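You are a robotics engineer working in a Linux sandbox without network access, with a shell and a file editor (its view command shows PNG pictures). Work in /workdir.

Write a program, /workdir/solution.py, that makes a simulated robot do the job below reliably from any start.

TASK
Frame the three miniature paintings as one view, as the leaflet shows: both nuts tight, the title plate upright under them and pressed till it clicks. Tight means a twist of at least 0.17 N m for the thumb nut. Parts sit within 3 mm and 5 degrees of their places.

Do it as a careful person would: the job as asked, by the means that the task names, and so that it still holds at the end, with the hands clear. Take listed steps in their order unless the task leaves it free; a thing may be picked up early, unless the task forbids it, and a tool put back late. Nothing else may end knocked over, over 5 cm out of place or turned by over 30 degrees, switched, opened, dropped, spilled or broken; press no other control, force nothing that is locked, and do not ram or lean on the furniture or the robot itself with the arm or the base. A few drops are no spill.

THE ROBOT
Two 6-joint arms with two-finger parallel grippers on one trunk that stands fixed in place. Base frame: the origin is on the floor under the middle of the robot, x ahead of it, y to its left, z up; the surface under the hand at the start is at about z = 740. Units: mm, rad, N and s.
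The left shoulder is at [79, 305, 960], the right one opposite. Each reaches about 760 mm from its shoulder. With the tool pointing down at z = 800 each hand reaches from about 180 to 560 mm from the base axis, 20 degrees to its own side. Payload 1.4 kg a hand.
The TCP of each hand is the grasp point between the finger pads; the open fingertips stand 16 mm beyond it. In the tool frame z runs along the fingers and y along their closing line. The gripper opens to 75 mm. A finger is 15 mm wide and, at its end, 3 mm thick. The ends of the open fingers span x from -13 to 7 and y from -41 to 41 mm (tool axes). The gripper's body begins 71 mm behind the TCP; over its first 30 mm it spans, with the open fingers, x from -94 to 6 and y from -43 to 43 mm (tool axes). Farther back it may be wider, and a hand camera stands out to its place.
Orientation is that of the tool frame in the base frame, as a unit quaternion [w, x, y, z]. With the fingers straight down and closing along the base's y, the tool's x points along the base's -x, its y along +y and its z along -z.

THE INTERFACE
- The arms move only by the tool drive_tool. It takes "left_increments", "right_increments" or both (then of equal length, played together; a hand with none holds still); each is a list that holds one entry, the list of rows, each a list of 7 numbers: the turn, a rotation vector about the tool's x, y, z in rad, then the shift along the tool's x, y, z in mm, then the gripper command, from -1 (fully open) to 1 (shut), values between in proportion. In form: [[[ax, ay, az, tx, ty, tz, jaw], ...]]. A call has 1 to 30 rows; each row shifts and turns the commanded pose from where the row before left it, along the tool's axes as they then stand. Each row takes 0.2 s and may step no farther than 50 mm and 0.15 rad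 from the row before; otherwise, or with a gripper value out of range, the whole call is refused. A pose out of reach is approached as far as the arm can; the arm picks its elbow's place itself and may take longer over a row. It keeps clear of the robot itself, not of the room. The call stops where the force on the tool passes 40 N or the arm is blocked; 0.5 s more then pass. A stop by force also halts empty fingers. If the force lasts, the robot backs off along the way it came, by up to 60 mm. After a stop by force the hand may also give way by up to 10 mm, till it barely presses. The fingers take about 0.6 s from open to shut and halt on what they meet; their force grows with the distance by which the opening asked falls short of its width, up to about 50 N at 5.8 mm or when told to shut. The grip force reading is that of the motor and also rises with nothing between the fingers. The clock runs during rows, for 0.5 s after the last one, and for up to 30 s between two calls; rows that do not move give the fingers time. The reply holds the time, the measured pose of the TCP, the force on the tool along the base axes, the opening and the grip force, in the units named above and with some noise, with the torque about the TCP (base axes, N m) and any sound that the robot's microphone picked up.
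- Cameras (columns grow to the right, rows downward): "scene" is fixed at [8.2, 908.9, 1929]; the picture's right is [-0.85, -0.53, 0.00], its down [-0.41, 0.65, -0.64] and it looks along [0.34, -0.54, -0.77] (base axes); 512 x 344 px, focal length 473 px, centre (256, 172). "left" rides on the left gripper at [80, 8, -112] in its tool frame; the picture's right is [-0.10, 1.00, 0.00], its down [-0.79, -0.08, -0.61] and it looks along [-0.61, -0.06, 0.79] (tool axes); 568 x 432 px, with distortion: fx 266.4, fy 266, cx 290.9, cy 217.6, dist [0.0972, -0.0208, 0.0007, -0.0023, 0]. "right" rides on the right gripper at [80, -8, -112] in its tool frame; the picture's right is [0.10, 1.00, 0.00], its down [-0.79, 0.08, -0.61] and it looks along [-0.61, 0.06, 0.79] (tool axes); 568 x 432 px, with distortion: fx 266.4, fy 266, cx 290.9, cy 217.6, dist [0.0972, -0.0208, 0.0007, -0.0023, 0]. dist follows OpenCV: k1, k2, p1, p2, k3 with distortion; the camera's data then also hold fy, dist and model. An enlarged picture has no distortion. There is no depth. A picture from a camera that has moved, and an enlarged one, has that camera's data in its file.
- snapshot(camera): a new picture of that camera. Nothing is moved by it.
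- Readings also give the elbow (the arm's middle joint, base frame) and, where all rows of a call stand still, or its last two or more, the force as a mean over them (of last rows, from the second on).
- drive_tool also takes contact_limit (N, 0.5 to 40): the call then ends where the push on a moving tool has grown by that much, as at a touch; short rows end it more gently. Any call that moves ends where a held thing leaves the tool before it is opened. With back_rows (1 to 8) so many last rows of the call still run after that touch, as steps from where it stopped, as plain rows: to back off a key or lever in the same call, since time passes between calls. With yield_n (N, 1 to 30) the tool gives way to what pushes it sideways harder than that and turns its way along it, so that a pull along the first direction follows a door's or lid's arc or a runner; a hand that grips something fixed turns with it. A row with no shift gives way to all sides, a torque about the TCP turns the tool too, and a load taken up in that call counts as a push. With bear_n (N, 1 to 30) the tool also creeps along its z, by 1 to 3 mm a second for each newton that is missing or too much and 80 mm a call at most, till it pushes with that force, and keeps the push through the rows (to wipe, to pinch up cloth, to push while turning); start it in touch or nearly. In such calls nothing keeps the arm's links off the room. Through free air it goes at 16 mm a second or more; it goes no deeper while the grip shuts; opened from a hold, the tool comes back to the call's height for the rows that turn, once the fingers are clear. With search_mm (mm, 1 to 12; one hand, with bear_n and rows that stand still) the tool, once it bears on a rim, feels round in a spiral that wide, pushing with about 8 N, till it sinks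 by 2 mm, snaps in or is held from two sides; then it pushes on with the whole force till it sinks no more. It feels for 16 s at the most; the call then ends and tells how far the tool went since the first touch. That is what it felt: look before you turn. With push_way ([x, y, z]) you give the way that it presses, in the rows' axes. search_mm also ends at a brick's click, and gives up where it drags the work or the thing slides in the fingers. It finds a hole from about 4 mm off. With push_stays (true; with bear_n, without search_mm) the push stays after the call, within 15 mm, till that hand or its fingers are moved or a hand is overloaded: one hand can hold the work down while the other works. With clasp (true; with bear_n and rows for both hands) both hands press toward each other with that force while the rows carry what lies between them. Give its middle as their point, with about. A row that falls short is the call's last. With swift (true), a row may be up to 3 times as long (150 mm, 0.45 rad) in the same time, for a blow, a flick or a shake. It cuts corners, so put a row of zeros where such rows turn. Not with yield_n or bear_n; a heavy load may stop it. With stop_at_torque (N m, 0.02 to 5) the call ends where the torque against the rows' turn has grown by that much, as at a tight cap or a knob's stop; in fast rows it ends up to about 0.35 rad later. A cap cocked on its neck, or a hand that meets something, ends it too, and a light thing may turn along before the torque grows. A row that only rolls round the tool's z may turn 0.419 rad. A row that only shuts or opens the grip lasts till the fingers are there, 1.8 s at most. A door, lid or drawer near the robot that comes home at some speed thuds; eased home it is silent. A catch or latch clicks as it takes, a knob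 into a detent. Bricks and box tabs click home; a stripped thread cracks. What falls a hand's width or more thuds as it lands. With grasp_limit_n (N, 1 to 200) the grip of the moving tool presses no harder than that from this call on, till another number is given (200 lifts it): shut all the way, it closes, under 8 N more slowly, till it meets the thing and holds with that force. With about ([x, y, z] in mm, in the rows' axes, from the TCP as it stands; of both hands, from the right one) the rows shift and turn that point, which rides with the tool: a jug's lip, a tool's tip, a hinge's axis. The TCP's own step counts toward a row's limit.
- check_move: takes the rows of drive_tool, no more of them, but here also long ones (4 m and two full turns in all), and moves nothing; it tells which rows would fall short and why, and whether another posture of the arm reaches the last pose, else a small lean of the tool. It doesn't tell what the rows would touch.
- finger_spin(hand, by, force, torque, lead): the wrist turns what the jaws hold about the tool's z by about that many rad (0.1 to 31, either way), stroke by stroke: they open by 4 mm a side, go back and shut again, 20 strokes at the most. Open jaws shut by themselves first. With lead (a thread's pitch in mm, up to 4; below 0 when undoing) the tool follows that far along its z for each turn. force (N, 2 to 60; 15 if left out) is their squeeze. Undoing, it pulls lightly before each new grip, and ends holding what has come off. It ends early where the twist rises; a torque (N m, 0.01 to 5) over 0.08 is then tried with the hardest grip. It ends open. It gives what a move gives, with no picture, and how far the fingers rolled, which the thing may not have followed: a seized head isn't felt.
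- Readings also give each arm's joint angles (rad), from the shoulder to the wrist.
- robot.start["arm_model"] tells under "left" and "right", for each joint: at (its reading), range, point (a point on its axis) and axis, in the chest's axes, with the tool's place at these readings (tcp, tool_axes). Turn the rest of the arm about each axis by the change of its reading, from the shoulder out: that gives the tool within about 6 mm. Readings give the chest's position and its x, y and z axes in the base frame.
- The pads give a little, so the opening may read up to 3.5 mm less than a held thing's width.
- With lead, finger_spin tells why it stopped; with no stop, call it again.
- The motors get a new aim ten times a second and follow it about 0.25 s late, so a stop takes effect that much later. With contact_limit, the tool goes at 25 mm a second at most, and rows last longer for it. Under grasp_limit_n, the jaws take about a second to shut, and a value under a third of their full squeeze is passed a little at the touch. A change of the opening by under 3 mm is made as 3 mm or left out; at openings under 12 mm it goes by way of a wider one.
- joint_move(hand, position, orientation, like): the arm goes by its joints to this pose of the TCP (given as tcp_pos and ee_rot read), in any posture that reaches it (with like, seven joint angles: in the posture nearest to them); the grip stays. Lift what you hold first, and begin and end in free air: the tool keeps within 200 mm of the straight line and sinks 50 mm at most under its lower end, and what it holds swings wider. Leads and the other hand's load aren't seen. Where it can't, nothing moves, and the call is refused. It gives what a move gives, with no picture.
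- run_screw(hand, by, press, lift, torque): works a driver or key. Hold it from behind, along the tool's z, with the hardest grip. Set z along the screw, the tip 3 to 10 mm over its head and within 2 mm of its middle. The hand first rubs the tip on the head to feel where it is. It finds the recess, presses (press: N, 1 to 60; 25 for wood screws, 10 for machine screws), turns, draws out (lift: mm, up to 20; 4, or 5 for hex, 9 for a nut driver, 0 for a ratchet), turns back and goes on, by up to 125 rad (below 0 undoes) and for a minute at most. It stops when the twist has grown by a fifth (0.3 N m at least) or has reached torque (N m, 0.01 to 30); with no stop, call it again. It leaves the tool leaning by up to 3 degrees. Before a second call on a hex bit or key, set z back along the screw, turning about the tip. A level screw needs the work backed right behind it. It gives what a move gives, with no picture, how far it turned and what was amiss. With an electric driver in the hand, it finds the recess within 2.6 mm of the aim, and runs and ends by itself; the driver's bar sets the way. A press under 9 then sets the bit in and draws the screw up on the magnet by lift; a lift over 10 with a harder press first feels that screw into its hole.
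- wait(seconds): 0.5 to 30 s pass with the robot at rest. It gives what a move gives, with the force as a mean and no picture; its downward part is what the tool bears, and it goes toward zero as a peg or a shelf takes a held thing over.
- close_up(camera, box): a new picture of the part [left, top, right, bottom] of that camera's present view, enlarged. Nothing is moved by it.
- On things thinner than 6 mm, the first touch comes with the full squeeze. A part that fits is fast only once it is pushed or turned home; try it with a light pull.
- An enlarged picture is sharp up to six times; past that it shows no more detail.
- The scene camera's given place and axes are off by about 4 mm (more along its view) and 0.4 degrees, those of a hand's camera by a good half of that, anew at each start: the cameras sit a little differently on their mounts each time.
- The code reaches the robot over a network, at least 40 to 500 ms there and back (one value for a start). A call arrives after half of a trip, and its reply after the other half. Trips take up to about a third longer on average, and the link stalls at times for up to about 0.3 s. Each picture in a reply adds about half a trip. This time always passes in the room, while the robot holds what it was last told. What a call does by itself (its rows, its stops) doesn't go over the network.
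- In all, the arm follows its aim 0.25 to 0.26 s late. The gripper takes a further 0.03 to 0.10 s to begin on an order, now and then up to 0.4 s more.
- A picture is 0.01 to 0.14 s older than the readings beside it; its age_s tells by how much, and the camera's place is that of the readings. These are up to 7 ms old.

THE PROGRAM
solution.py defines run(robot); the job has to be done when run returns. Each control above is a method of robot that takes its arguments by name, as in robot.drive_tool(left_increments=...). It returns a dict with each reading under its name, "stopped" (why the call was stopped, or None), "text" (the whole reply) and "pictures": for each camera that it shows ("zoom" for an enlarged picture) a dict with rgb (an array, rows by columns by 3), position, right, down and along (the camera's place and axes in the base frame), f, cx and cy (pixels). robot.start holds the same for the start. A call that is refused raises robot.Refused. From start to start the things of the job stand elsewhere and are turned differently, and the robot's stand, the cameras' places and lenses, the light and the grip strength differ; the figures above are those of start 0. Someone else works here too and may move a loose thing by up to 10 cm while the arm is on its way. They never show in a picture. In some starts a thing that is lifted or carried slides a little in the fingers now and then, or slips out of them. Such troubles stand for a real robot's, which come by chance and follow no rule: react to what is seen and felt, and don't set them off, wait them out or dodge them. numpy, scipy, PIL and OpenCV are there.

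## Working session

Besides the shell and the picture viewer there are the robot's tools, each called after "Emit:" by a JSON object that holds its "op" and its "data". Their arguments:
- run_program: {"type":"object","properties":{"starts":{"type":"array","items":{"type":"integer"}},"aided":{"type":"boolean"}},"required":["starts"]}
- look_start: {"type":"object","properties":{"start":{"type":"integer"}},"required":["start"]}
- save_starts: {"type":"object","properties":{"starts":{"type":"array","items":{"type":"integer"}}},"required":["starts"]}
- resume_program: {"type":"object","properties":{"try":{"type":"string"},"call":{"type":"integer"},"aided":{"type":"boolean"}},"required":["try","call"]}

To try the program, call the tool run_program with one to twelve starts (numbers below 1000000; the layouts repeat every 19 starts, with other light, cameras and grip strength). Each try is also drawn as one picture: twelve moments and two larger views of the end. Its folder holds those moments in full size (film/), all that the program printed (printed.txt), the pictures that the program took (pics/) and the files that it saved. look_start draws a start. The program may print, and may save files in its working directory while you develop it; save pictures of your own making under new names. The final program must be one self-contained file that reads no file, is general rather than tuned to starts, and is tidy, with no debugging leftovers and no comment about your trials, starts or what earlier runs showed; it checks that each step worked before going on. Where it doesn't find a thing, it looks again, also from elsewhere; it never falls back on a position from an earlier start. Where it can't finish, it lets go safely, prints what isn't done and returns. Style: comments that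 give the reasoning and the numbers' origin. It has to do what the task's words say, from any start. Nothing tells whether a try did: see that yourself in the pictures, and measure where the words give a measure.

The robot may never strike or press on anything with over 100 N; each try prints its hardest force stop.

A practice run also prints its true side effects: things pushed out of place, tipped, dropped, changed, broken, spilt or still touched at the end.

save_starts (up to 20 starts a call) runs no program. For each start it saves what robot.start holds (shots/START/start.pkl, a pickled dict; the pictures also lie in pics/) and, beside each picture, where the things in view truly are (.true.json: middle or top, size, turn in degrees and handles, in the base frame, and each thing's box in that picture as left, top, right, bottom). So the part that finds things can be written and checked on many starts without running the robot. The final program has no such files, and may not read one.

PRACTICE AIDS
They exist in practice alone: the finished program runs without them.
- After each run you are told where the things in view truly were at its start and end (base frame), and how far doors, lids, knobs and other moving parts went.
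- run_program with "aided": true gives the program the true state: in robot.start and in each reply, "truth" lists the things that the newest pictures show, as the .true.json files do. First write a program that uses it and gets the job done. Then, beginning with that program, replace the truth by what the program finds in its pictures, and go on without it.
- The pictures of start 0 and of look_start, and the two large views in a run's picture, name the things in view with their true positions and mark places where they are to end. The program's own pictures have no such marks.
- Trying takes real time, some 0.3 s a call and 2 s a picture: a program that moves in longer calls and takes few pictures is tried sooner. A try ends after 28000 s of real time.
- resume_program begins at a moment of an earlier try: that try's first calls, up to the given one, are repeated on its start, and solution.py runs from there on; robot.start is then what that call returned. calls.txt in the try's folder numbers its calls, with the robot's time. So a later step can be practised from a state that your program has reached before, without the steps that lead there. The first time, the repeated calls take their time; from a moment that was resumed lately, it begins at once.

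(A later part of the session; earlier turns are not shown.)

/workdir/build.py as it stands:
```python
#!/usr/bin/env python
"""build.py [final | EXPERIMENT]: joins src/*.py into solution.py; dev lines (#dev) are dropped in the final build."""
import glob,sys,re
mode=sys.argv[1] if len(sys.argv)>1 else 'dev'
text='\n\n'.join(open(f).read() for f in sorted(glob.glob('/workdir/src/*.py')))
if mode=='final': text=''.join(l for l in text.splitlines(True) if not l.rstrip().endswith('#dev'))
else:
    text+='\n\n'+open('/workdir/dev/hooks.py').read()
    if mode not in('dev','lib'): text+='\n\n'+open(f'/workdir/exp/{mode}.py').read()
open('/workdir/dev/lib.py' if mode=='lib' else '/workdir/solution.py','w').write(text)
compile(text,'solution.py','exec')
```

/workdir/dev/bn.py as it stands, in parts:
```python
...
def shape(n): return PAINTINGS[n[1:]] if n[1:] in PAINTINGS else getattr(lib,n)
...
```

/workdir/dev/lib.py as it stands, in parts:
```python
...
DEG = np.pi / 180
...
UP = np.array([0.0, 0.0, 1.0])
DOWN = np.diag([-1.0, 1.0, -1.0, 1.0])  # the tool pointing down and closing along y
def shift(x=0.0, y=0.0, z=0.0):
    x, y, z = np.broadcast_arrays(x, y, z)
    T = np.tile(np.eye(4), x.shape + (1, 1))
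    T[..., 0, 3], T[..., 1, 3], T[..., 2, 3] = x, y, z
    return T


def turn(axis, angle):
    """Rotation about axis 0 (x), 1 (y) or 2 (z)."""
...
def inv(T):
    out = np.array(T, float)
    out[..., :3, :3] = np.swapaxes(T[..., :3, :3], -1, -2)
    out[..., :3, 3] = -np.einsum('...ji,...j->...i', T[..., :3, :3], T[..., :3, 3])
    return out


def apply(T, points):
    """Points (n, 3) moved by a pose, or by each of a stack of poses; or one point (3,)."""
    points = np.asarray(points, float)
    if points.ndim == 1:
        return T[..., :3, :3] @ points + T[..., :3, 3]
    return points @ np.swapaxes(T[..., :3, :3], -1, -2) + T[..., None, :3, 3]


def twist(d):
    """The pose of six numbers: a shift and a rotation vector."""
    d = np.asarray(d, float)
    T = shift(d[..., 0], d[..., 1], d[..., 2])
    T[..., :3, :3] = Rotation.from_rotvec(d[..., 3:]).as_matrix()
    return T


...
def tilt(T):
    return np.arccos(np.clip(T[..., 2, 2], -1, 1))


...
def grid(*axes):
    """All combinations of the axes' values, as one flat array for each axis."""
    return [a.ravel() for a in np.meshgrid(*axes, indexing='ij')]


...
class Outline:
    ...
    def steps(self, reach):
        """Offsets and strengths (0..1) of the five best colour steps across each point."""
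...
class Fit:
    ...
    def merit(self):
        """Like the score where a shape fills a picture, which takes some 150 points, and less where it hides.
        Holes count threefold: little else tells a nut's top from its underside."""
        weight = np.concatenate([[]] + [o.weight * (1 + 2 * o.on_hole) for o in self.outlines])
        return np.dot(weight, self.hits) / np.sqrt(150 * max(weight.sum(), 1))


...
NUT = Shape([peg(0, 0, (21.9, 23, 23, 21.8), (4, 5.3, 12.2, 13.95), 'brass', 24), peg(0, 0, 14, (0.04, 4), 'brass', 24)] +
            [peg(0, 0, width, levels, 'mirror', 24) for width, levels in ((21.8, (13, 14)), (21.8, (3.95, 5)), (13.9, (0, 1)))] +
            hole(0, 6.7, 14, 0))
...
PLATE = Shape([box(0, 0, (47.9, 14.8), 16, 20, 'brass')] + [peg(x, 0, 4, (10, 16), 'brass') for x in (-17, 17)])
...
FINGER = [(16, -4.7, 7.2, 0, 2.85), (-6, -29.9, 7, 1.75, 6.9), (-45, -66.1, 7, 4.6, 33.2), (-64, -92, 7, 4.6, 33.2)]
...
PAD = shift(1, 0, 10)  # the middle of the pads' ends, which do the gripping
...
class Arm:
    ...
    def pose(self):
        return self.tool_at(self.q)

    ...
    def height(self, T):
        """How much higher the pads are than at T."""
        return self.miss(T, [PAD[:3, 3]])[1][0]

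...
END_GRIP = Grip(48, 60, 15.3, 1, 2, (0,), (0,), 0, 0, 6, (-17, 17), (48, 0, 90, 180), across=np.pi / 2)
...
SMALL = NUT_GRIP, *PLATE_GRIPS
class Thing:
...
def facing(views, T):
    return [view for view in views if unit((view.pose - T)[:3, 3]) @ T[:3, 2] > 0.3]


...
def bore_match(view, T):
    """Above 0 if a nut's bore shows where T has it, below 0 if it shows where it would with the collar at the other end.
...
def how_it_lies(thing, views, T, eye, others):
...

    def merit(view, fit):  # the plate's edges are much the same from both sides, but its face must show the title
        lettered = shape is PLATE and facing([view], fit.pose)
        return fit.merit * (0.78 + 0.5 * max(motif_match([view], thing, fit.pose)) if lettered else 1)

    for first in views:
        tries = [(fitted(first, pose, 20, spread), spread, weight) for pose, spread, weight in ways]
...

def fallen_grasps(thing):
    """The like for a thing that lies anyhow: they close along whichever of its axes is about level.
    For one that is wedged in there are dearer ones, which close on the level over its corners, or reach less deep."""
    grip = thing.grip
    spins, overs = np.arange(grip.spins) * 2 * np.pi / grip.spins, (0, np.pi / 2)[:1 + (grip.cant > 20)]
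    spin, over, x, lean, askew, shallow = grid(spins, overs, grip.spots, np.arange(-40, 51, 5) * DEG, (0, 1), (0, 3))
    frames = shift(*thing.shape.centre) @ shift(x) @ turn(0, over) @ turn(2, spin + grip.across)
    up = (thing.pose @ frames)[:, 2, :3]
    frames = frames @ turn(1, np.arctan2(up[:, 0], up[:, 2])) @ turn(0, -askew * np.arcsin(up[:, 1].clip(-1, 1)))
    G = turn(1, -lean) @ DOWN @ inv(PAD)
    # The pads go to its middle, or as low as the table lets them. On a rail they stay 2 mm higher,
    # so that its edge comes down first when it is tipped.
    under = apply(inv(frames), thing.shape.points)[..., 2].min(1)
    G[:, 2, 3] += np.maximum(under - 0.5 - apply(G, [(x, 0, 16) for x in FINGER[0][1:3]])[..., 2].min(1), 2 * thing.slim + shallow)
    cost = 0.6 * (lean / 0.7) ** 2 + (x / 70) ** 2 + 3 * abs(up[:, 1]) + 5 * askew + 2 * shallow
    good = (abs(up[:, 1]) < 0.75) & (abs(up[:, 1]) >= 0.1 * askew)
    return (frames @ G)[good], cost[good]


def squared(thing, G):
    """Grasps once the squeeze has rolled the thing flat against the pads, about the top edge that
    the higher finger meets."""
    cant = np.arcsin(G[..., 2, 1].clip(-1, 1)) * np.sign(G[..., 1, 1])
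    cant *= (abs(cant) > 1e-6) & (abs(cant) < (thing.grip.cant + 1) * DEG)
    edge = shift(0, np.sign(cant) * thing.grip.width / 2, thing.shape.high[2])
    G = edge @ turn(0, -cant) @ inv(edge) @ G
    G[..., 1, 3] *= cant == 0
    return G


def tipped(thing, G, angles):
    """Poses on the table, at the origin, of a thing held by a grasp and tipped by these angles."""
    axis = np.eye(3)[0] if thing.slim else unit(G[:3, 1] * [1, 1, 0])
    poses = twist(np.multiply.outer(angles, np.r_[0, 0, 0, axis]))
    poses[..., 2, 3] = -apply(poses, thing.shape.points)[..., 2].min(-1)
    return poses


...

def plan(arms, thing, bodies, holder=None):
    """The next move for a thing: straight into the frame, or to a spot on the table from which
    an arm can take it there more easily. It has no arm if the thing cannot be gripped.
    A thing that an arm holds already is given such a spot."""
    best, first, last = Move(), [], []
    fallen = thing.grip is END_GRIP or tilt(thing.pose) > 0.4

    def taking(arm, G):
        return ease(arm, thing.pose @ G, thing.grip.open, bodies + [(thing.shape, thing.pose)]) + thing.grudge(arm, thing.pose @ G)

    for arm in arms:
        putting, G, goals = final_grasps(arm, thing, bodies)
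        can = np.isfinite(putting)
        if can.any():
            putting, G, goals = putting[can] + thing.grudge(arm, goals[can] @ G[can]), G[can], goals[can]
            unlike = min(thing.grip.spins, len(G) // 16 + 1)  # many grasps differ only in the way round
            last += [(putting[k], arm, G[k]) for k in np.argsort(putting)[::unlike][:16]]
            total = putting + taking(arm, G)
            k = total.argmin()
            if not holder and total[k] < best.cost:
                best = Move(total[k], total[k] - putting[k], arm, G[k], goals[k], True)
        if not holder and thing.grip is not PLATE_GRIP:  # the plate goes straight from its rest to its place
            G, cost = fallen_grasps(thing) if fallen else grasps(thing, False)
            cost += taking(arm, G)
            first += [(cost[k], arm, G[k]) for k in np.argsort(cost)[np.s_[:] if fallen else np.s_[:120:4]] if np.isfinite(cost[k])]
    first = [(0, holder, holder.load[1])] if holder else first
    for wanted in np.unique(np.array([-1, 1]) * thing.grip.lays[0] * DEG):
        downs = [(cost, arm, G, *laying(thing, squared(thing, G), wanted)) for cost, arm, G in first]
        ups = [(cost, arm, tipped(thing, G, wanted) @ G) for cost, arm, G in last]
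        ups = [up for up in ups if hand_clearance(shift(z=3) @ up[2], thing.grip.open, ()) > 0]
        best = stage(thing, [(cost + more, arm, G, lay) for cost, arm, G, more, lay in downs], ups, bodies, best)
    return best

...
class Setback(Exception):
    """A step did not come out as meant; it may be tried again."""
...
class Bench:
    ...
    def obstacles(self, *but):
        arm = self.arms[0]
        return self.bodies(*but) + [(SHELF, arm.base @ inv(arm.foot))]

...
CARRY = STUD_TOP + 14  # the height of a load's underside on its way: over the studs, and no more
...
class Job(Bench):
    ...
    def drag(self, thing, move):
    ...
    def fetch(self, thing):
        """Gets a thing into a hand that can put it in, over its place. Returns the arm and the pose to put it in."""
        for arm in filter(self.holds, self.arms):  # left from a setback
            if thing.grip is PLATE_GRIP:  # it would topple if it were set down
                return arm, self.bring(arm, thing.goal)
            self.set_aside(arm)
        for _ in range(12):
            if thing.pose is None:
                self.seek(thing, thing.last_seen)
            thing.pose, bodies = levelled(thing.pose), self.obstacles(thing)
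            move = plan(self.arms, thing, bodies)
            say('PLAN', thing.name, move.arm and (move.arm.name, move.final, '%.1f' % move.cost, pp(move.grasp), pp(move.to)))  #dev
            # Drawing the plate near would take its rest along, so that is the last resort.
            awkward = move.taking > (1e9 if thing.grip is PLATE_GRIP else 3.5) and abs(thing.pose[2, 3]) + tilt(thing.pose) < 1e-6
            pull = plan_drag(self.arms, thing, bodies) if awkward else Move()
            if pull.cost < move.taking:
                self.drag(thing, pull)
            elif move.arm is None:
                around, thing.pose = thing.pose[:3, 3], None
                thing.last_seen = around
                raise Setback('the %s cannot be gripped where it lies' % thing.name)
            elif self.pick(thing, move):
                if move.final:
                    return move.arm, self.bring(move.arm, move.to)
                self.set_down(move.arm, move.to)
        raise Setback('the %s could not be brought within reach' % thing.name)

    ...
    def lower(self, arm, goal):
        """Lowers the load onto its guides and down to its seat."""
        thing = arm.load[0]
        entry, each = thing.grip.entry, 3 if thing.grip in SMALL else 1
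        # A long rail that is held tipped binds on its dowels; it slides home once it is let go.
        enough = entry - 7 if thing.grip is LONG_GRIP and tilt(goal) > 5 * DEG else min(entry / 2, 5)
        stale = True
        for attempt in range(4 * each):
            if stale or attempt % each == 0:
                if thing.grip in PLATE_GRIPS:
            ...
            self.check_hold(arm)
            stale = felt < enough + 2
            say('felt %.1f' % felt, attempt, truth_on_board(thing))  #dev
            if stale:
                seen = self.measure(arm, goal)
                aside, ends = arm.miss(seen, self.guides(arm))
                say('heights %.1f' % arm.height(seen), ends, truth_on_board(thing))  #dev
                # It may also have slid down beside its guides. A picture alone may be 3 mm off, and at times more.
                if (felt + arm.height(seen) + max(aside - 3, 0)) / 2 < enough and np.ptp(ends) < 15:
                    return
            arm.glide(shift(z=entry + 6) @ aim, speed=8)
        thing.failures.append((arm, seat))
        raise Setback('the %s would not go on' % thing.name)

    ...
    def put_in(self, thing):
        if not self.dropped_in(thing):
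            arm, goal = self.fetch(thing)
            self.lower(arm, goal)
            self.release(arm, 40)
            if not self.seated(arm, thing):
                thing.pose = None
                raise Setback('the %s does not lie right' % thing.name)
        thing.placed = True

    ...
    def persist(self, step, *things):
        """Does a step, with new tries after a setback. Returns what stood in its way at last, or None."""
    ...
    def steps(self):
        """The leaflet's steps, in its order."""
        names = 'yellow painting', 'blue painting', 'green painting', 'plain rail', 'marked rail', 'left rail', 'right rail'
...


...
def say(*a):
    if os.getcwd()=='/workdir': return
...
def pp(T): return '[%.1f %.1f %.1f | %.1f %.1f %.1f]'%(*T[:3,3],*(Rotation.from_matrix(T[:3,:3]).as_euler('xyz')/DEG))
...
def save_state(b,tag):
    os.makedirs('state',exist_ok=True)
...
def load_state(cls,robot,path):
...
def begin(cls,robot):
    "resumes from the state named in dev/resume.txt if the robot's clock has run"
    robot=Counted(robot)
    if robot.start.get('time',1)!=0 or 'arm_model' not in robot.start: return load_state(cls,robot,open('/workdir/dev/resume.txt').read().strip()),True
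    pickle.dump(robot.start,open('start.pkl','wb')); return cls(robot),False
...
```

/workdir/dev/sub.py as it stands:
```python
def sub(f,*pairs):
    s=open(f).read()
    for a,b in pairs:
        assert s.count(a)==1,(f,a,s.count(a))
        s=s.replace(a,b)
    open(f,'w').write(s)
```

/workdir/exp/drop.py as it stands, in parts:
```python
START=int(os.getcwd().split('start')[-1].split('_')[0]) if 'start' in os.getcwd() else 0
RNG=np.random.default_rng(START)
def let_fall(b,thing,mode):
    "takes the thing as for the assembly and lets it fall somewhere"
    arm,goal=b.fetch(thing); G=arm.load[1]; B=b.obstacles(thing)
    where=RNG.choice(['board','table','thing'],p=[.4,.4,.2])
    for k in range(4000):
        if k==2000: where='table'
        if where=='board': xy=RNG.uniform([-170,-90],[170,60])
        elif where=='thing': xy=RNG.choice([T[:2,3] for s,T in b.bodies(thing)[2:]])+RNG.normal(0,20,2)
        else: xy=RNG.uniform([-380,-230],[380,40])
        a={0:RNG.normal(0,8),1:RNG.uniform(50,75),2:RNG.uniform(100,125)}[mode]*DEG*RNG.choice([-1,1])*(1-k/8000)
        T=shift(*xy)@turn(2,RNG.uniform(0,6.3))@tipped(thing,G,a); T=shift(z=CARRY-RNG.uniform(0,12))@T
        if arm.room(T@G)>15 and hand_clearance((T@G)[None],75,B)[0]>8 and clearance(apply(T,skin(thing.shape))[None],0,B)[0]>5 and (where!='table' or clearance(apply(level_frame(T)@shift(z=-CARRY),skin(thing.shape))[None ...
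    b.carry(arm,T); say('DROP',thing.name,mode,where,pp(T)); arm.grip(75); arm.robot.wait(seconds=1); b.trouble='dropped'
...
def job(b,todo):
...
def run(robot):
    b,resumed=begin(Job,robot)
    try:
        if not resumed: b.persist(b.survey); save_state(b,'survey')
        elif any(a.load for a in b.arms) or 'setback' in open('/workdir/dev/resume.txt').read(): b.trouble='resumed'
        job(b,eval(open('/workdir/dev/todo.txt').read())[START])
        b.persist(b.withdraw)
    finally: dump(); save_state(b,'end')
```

```bash
cd /workdir; cat > /tmp/e4.py <<'EOF'
import sys; sys.path.insert(0,'/workdir/dev')
from sub import sub
sub('/workdir/src/g_things.py',
('''    def merit(view, fit):  # the plate's edges are much the same from both sides, but its face must show the title
        lettered = shape is PLATE and facing([view], fit.pose)
''','''    def merit(view, fit):
        if shape is NUT:
            return fit.merit * (1 + 0.3 * np.tanh(bore_match(view, fit.pose)))
        lettered = shape is PLATE and facing([view], fit.pose)  # its edges are much the same from both sides
'''))
sub('/workdir/src/j_job.py',
('''        self.lower(arm, goal)
        span = min(''','''        if self.lower(arm, goal) < -3.7:  # half way between where the thread stops it and where the rail does
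            raise Setback('the %s slid past its thread, so it is upside down' % nut.name)
        span = min('''),
('''"""Lowers the load onto its guides and down to its seat."""''','''"""Lowers the load onto its guides and down to its seat. Returns the height that is left."""'''),
('''                if (felt + arm.height(seen) + max(aside - 3, 0)) / 2 < enough and np.ptp(ends) < 15:
                    return
''','''                left = (felt + arm.height(seen)) / 2
                if left + max(aside - 3, 0) / 2 < enough and np.ptp(ends) < 15:
                    return left
'''))
import re
s=open('/workdir/src/h_plan.py').read()
a=s.index('def fallen_grasps'); b=s.index('def squared')
s=s[:a]+'''def fallen_grasps(thing, wedged):
    """The like for a thing that lies anyhow: they close along whichever of its axes is about level.
    One that is wedged in may also be taken on the level over its corners, less deep, or off its middle."""
    grip = thing.grip
    spins, overs = np.arange(grip.spins) * 2 * np.pi / grip.spins, (0, np.pi / 2)[:1 + (grip.cant > 20)]
    makeshifts = ((0, 1), (0, 3, 6), (0, -2.5, 2.5, -5, 5)[:1 + 4 * (grip in SMALL)]) if wedged else [(0,)] * 3
    spin, over, x, lean, askew, shallow, aside = grid(spins, overs, grip.spots, np.arange(-40, 51, 5) * DEG, *makeshifts)
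    frames = shift(*thing.shape.centre) @ shift(x) @ turn(0, over) @ turn(2, spin + grip.across)
    up = (thing.pose @ frames)[:, 2, :3]
    frames = frames @ turn(1, np.arctan2(up[:, 0], up[:, 2])) @ turn(0, -askew * np.arcsin(up[:, 1].clip(-1, 1)))
    G = shift(aside) @ turn(1, -lean) @ DOWN @ inv(PAD)
    # The pads go to its middle, or as low as the table lets them. On a rail they stay 2 mm higher,
    # so that its edge comes down first when it is tipped.
    under = apply(inv(frames), thing.shape.points)[..., 2].min(1)
    tips = apply(G, [(x, 0, 16) for x in FINGER[0][1:3]])[..., 2].min(1)
    G[:, 2, 3] += np.maximum(under - 0.5 - tips, 2 * thing.slim + shallow)
    cost = 0.6 * (lean / 0.7) ** 2 + (x / 70) ** 2 + 3 * abs(up[:, 1]) + 5 * askew + 2 * shallow + abs(aside)
    good = (abs(up[:, 1]) < 0.75) & (abs(up[:, 1]) >= 0.1 * askew)
    return (frames @ G)[good], cost[good]


'''+s[b:]
open('/workdir/src/h_plan.py','w').write(s)
sub('/workdir/src/h_plan.py',
('''def plan(arms, thing, bodies, holder=None):''','''def plan(arms, thing, bodies, holder=None, wedged=False):'''),
('''    fallen = thing.grip is END_GRIP or tilt(thing.pose) > 0.4
''','''    fallen = wedged or thing.grip is END_GRIP or tilt(thing.pose) > 0.4
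'''),
('''fallen_grasps(thing) if fallen''','''fallen_grasps(thing, wedged) if fallen'''),
('''np.s_[:] if fallen else''','''np.s_[:600] if fallen else'''))
sub('/workdir/src/j_job.py',
('''            if pull.cost < move.taking:
                self.drag(thing, pull)
            elif move.arm is None:
''','''            if move.arm is None and pull.arm is None:
                move = plan(self.arms, thing, bodies, wedged=True)
                say('WEDGED', move.arm and (move.arm.name, '%.1f' % move.cost, pp(thing.pose @ move.grasp), pp(move.to)))  #dev
            if pull.cost < move.taking:
                self.drag(thing, pull)
            elif move.arm is None:
'''))
EOF
./py /tmp/e4.py; ./build.py lib
cat > /tmp/t5.py <<'EOF'
import sys,glob; sys.path.insert(0,'/workdir/dev')
from lib import *
import lib,os
class R: start=None
def load(p):
    os.chdir('/tmp'); b=load_state(Job,R(),p); os.chdir('/workdir'); return b
def E(p,e): return shift(*p)@twist([0,0,0,0,0,e[2]*DEG])@turn(1,e[1]*DEG)@turn(0,e[0]*DEG)
def go(b,t,p,e):
    t.pose=E(p,e); t0=time.time(); m=plan(b.arms,t,b.obstacles(t),wedged=True); print(t.name,p,e,m.arm and (m.arm.name,'%.1f %.1f'%(m.cost,m.taking),pp(t.pose@m.grasp),pp(m.to)),'%.1fs'%(time.time()-t0))
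b=load('/workdir/runs/037_start108/state/576_setback.pkl')
go(b,b.things['right rail'],[37.0,25.0,29.7],[-40.7,-.8,0])
b=load('/workdir/runs/038_start108/state/793_setback.pkl'); t=b.things['plate']; t.grip=END_GRIP; t.size=(48,14)
go(b,t,[-49.7,-53.5,20.4],[89.3,-.3,179.8]); go(b,t,[-49.7,-53.5,22.2],[90,0,180]); go(b,t,[-20,-15,22.2],[90,0,0])
go(b,t,[-20,-34,4.8],[0,0,0]); go(b,t,[-20,-34,34.8],[180,0,0]); go(b,t,[-20,-22,10.2],[48,0,0])
t.pose=None; t=b.things['right nut']; t.placed=False
go(b,t,[100,-27,26.3],[90,0,0]); go(b,t,[100,40,26.3],[90,0,0]); go(b,t,[121,0,26.3],[90,0,90]); go(b,t,[80,-30,25],[44,0,0])
EOF
export OMP_NUM_THREADS=1 OPENBLAS_NUM_THREADS=1; ./py /tmp/t5.py
```

```text
right rail [37.0, 25.0, 29.7] [-40.7, -0.8, 0] ('right', '10.0 7.2', '[35.9 32.2 50.1 | 180.0 0.0 -0.7]', '[180.0 -165.0 0.6 | -3.0 0.0 -140.0]') 1.8s
plate [-49.7, -53.5, 20.4] [89.3, -0.3, 179.8] ('right', '18.8 15.0', '[-49.5 -32.3 38.6 | 179.7 -0.0 -90.2]', '[480.0 -115.0 -5.2 | 48.0 0.0 -140.0]') 0.8s
plate [-49.7, -53.5, 22.2] [90, 0, 180] ('right', '13.0 9.0', '[-49.7 -33.1 37.2 | -180.0 5.0 -90.0]', '[480.0 -115.0 -5.2 | 48.0 0.0 40.0]') 1.0s
plate [-20, -15, 22.2] [90, 0, 0] ('right', '9.4 6.5', '[-20.0 -32.6 37.2 | -180.0 5.0 -90.0]', '[-60.0 -165.0 -5.2 | 48.0 0.0 100.0]') 1.1s
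plate [-20, -34, 4.8] [0, 0, 0] ('right', '0.7 0.3', '[-20.0 -34.8 37.1 | -180.0 10.0 -90.0]', '[0.0 -54.0 18.8 | 0.0 0.0 0.0]') 0.1s
plate [-20, -34, 34.8] [180, 0, 0] None 0.1s
plate [-20, -22, 10.2] [48, 0, 0] ('right', '9.4 6.5', '[-20.0 -35.9 37.1 | -180.0 10.0 -90.0]', '[-90.0 -165.0 -5.2 | 48.0 0.0 100.0]') 1.0s
right nut [100, -27, 26.3] [90, 0, 0] ('right', '7.7 4.1', '[102.6 -34.0 36.0 | 165.0 0.0 -90.0]', '[90.0 -140.0 5.5 | 47.0 -11.1 115.2]') 2.8s
right nut [100, 40, 26.3] [90, 0, 0] ('right', '10.8 7.1', '[100.0 26.4 37.6 | -180.0 40.0 -90.0]', '[90.0 -140.0 1.1 | 9.0 0.0 100.0]') 2.5s
right nut [121, 0, 26.3] [90, 0, 90] None 2.9s
right nut [80, -30, 25] [44, 0, 0] ('right', '4.3 0.7', '[80.0 -38.9 40.2 | -180.0 25.0 -90.0]', '[90.0 -140.0 0.1 | 0.0 0.0 80.0]') 4.5s
```

```bash
cd /workdir; echo "{108:[('plate','put')]}" > dev/todo.txt; echo /workdir/runs/038_start108/state/793_setback.pkl > dev/resume.txt; ./build.py drop; tail -3 runs/038_start108/calls.txt | cut -c1-200; grep -n "^79[23]\b" runs/038_start108/calls.txt | cut -c1-150; head -2 runs/038_start108/calls.txt | cut -c1-150; ls runs/038_start108
```

```text
861 1890.4 s drive_tool
862 1891.3 s drive_tool
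863 1897.2 s drive_tool
792:792 1689.9 s drive_tool
793:793 1690.1 s close_up
1 3.1 s drive_tool
2 5.9 s drive_tool
calls.txt
exams.pkl
film
film.png
fits
log.pkl
log.txt
pics
printed.txt
solution.py
start.pkl
state
views.pkl
```

Emit:
{"op": "resume_program", "data": {"try": "038_start108", "call": 793, "aided": true}}

```text
start 108: the program ran to its end; ended at 1854 s after 79 calls; force stops 0; side effects: none; picture: runs/039_start108/film.png
truly, at the start (base frame, mm): miniature painting middle [487.0, 291.0, 748.0], turned -164.0 degrees; miniature painting middle [280.0, -267.0, 748.0], turned -52.0 degrees; miniature painting middle [229.0, 33.0, 748.0], turned -125.0 degrees; marked long frame rail middle [553.0, -666.0, 750.0], turned -78.0 degrees; long frame rail middle [586.0, 124.0, 750.0], turned -85.0 degrees; short frame rail middle [514.0, 74.0, 750.0], turned -84.0 degrees; short frame rail middle [289.0, -550.0, 750.0], turned -120.0 degrees; thumb nut middle [348.0, -154.0, 747.0], turned 23.0 degrees; thumb nut middle [384.0, 24.0, 747.0], turned -121.0 degrees; title plate middle [427.0, -492.0, 755.0], turned -93.0 degrees; backing board middle [480.0, -200.0, 767.0], turned -90.0 degrees; plate rest middle [427.0, -492.0, 748.0], turned -93.0 degrees
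truly, at the end (base frame, mm): miniature painting middle [480.0, -124.0, 763.0], turned -90.0 degrees; miniature painting middle [479.0, -200.0, 763.0], turned -90.0 degrees; miniature painting middle [479.0, -275.0, 763.0], turned -90.0 degrees; marked long frame rail middle [425.0, -199.0, 765.0], turned 90.0 degrees; long frame rail middle [534.0, -200.0, 765.0], turned -90.0 degrees; short frame rail middle [479.0, -60.0, 765.0], turned 0.0 degrees; short frame rail middle [469.0, -325.0, 783.0], turned -160.0 degrees; thumb nut middle [281.0, -519.0, 747.0], turned -39.0 degrees; thumb nut middle [480.0, -60.0, 787.0], turned 86.0 degrees; title plate middle [425.0, -199.0, 774.0], turned -90.0 degrees; plate rest middle [425.0, -491.0, 748.0], turned -93.0 degrees
```

```bash
cd /workdir; grep -n "LIE\|SETBACK\|DROP\|PLAN\|RESULT\|gripped\|held\|WEDGED\|press\|TEXT" runs/039_start108/log.txt | cut -c1-220 | head -50; ls runs/039_start108/fits | grep lie; ls runs/039_start108/film | head -20
```

```text
6: 714 #802 LIE plate 0.21 [-44.4 -13.3 27.3 | -0.2 -0.0 89.3] tilt 0 TRUE [-10. -35.  -2.] yaw 170.0 tilt 0 0.23(1.08,0) 0.23(1.00,34) 0.21(1.00,22) 0.17(1.00,30) 0.16(1.08,1)
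13: 755 #808 LIE plate 0.83 [-56.0 -47.7 23.6 | -0.1 -3.3 170.4] tilt 3 TRUE [ 1. -0.  1.] yaw 170.0 tilt 0 0.83(1.00,3) 0.82(1.00,3) 0.81(1.00,8) 0.81(1.00,10) 0.80(1.00,8)
17: 755 #808 PLAN plate ('right', False, '3.3', '[-0.0 -1.0 29.7 | 180.0 -0.1 90.0]', '[-60.0 -190.0 -5.2 | -48.0 0.0 -80.0]')
23: 782 #815 gripped plate 47.0 [-0.88  0.88 -0.37]
24: 787 #817 held 0.86 103 0 [-0.1 -0.2 -1.9 | -0.0 0.3 0.8]
27: 807 #823 PLAN plate ('right', True, '0.4', '[-0.0 -0.8 32.3 | -180.0 10.0 -90.0]', '[0.0 -54.0 18.8 | 0.0 0.0 0.0]')
33: 826 #831 gripped plate 46.6 [-0.16 -0.96  0.02]
34: 830 #833 held 0.94 114 0 [0.0 2.5 -1.9 | 0.0 -0.0 0.0]
36: 840 #835 held 0.83 99 0 [0.0 3.5 -3.0 | 0.0 -0.0 -0.0]
40: 852 #840 held 0.74 89 0 [0.0 3.3 -2.8 | 0.0 -0.0 -0.1]
43: 861 #844 held 0.77 92 0 [0.0 1.4 -1.5 | 0.0 -0.1 -0.0]
48: 870 #848 held 0.73 87 0 [0.0 1.4 -1.5 | 0.0 -0.0 0.1]
53: 883 #853 held 0.74 90 0 [0.0 1.1 -1.2 | 0.1 -0.1 0.2]
65: 909 #864 press 5 [-0.85 -1.66 -0.61] [-3.9 -1.8  5.8] [('title plate', [425.0, -199.0, 775.0], -90.0, 0)]
66: 912 #865 press 10 [-2.02 -1.69 -1.08] [0.7 0.3 9.9] [('title plate', [425.0, -199.0, 775.0], -90.0, 0)]
67: 915 #866 press 14 [-2.02 -2.25 -2.11] [-1.9 -0.4 15.4] [('title plate', [425.0, -199.0, 775.0], -90.0, 0)]
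68: 918 #867 TEXT ['heard: snap']
69: 918 #867 press 18 [-2.16 -2.39 -3.31] [-2.  -0.1 18. ] [('title plate', [425.0, -199.0, 774.0], -90.0, 0)]
70: 921 #868 press 22 [-2.13 -2.01 -3.67] [-3.2 -1.6 23. ] [('title plate', [425.0, -199.0, 774.0], -90.0, 0)]
71: 928 #871 RESULT plate put ok
802_lie_plate.jpg
808_lie_plate.jpg
00_1243s.png
01_1311s.png
02_1311s.png
03_1381s.png
04_1454s.png
05_1533s.png
06_1533s.png
07_1615s.png
08_1702s.png
09_1792s.png
10_1792s.png
11_1854s.png
```

View /workdir/runs/039_start108/film.png

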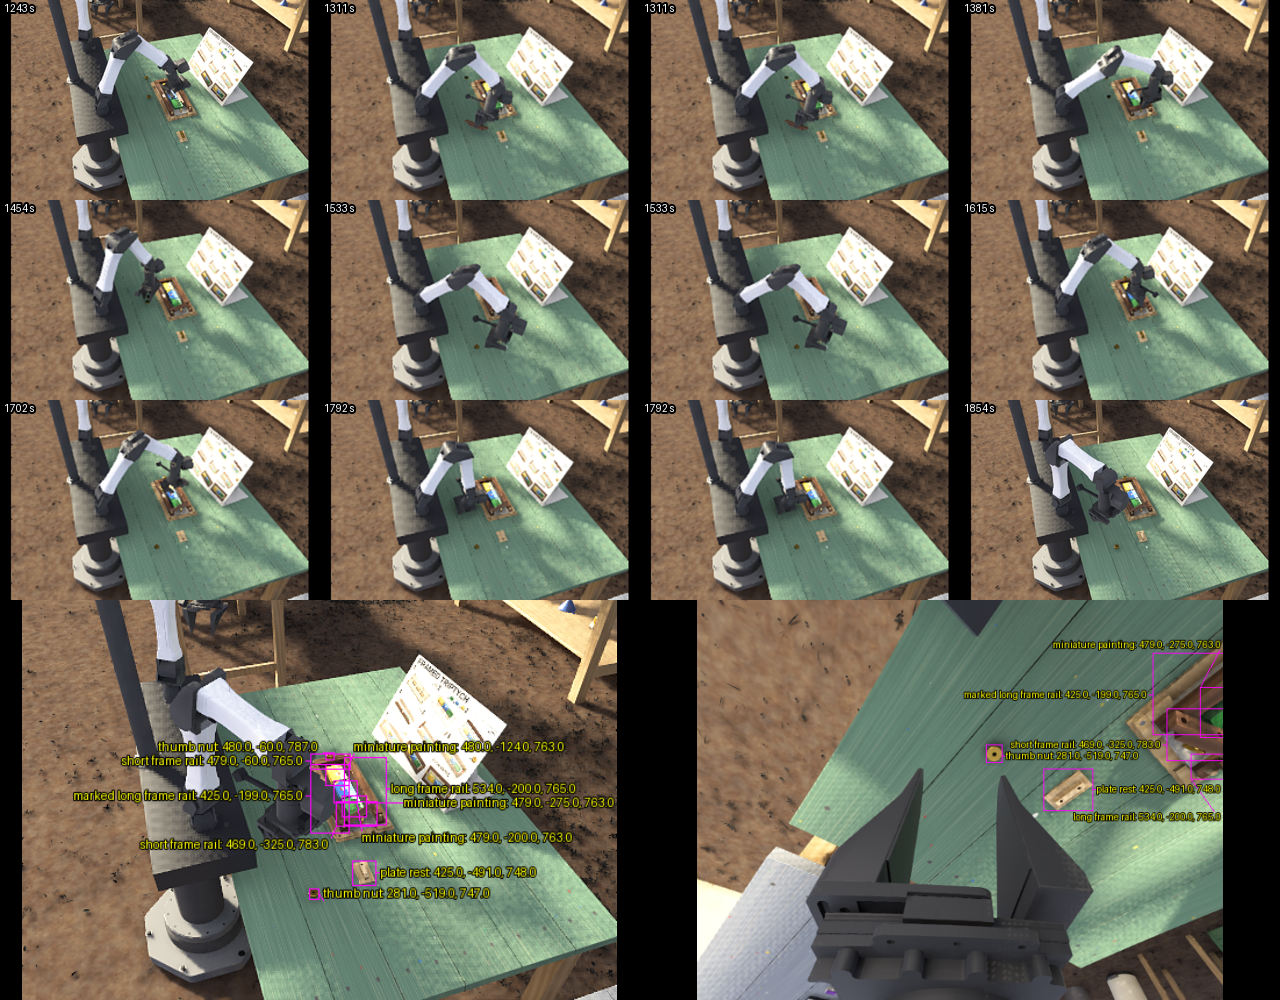

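```bash
cd /workdir; cat > /tmp/e5.py <<'EOF'
import sys; sys.path.insert(0,'/workdir/dev')
from sub import sub
sub('/workdir/exp/drop.py',
("""        a={0:RNG.normal(0,8),1:RNG.uniform(50,75),2:RNG.uniform(100,125)}[mode]*DEG*RNG.choice([-1,1])*(1-k/8000)
        T=shift(*xy)@turn(2,RNG.uniform(0,6.3))@tipped(thing,G,a); T=shift(z=CARRY-RNG.uniform(0,12))@T
""","""        a={0:RNG.normal(0,8),1:RNG.uniform(50,75),2:RNG.uniform(100,125),3:RNG.normal(0,10)}[mode]*DEG*RNG.choice([-1,1])*(1-k/8000)
        spin=RNG.uniform(0,6.3)
        if mode==3: where='groove'; xy=RNG.uniform(-80,80),RNG.uniform(-42,-30); spin=RNG.normal(0,.08)+np.pi*RNG.integers(2)
        T=shift(*xy)@turn(2,spin)@tipped(thing,G,a); T=shift(z=CARRY-RNG.uniform(0,12))@T
"""),
("""        job(b,eval(open('/workdir/dev/todo.txt').read())[START])
""","""        todo=eval(open('/workdir/dev/todo.txt').read())
        if START in todo: job(b,todo[START])
        else:
            trouble=b.trouble
            for step,n in b.steps():
                if trouble: continue
                say('=====',n); trouble=b.persist(step,b.things[n]); save_state(b,n)
            say('GAVE UP %s'%trouble if trouble else 'DONE'); print('GAVE UP %s'%trouble if trouble else 'Done.')
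"""))
EOF
./py /tmp/e5.py; cat > dev/todo.txt <<'EOF'
{s:[(n,'put') for n in ('yellow painting','blue painting','green painting','plain rail','marked rail','left rail','right rail')]+e for s,e in {
115:[('left nut',2,'put'),('right nut',3,'put'),('plate',3,'put')],
116:[('left nut',3,'put'),('right nut',0,'put'),('plate',3,'put')],
117:[('left nut',0,'put'),('right nut',2,'put'),('plate',3,'put')],
118:[('left nut',0,'put'),('right nut',0,'put'),('plate',0,'put')]}.items()}
EOF
./build.py drop; cp -r src bak/src_040
```

```text
(no output)
```

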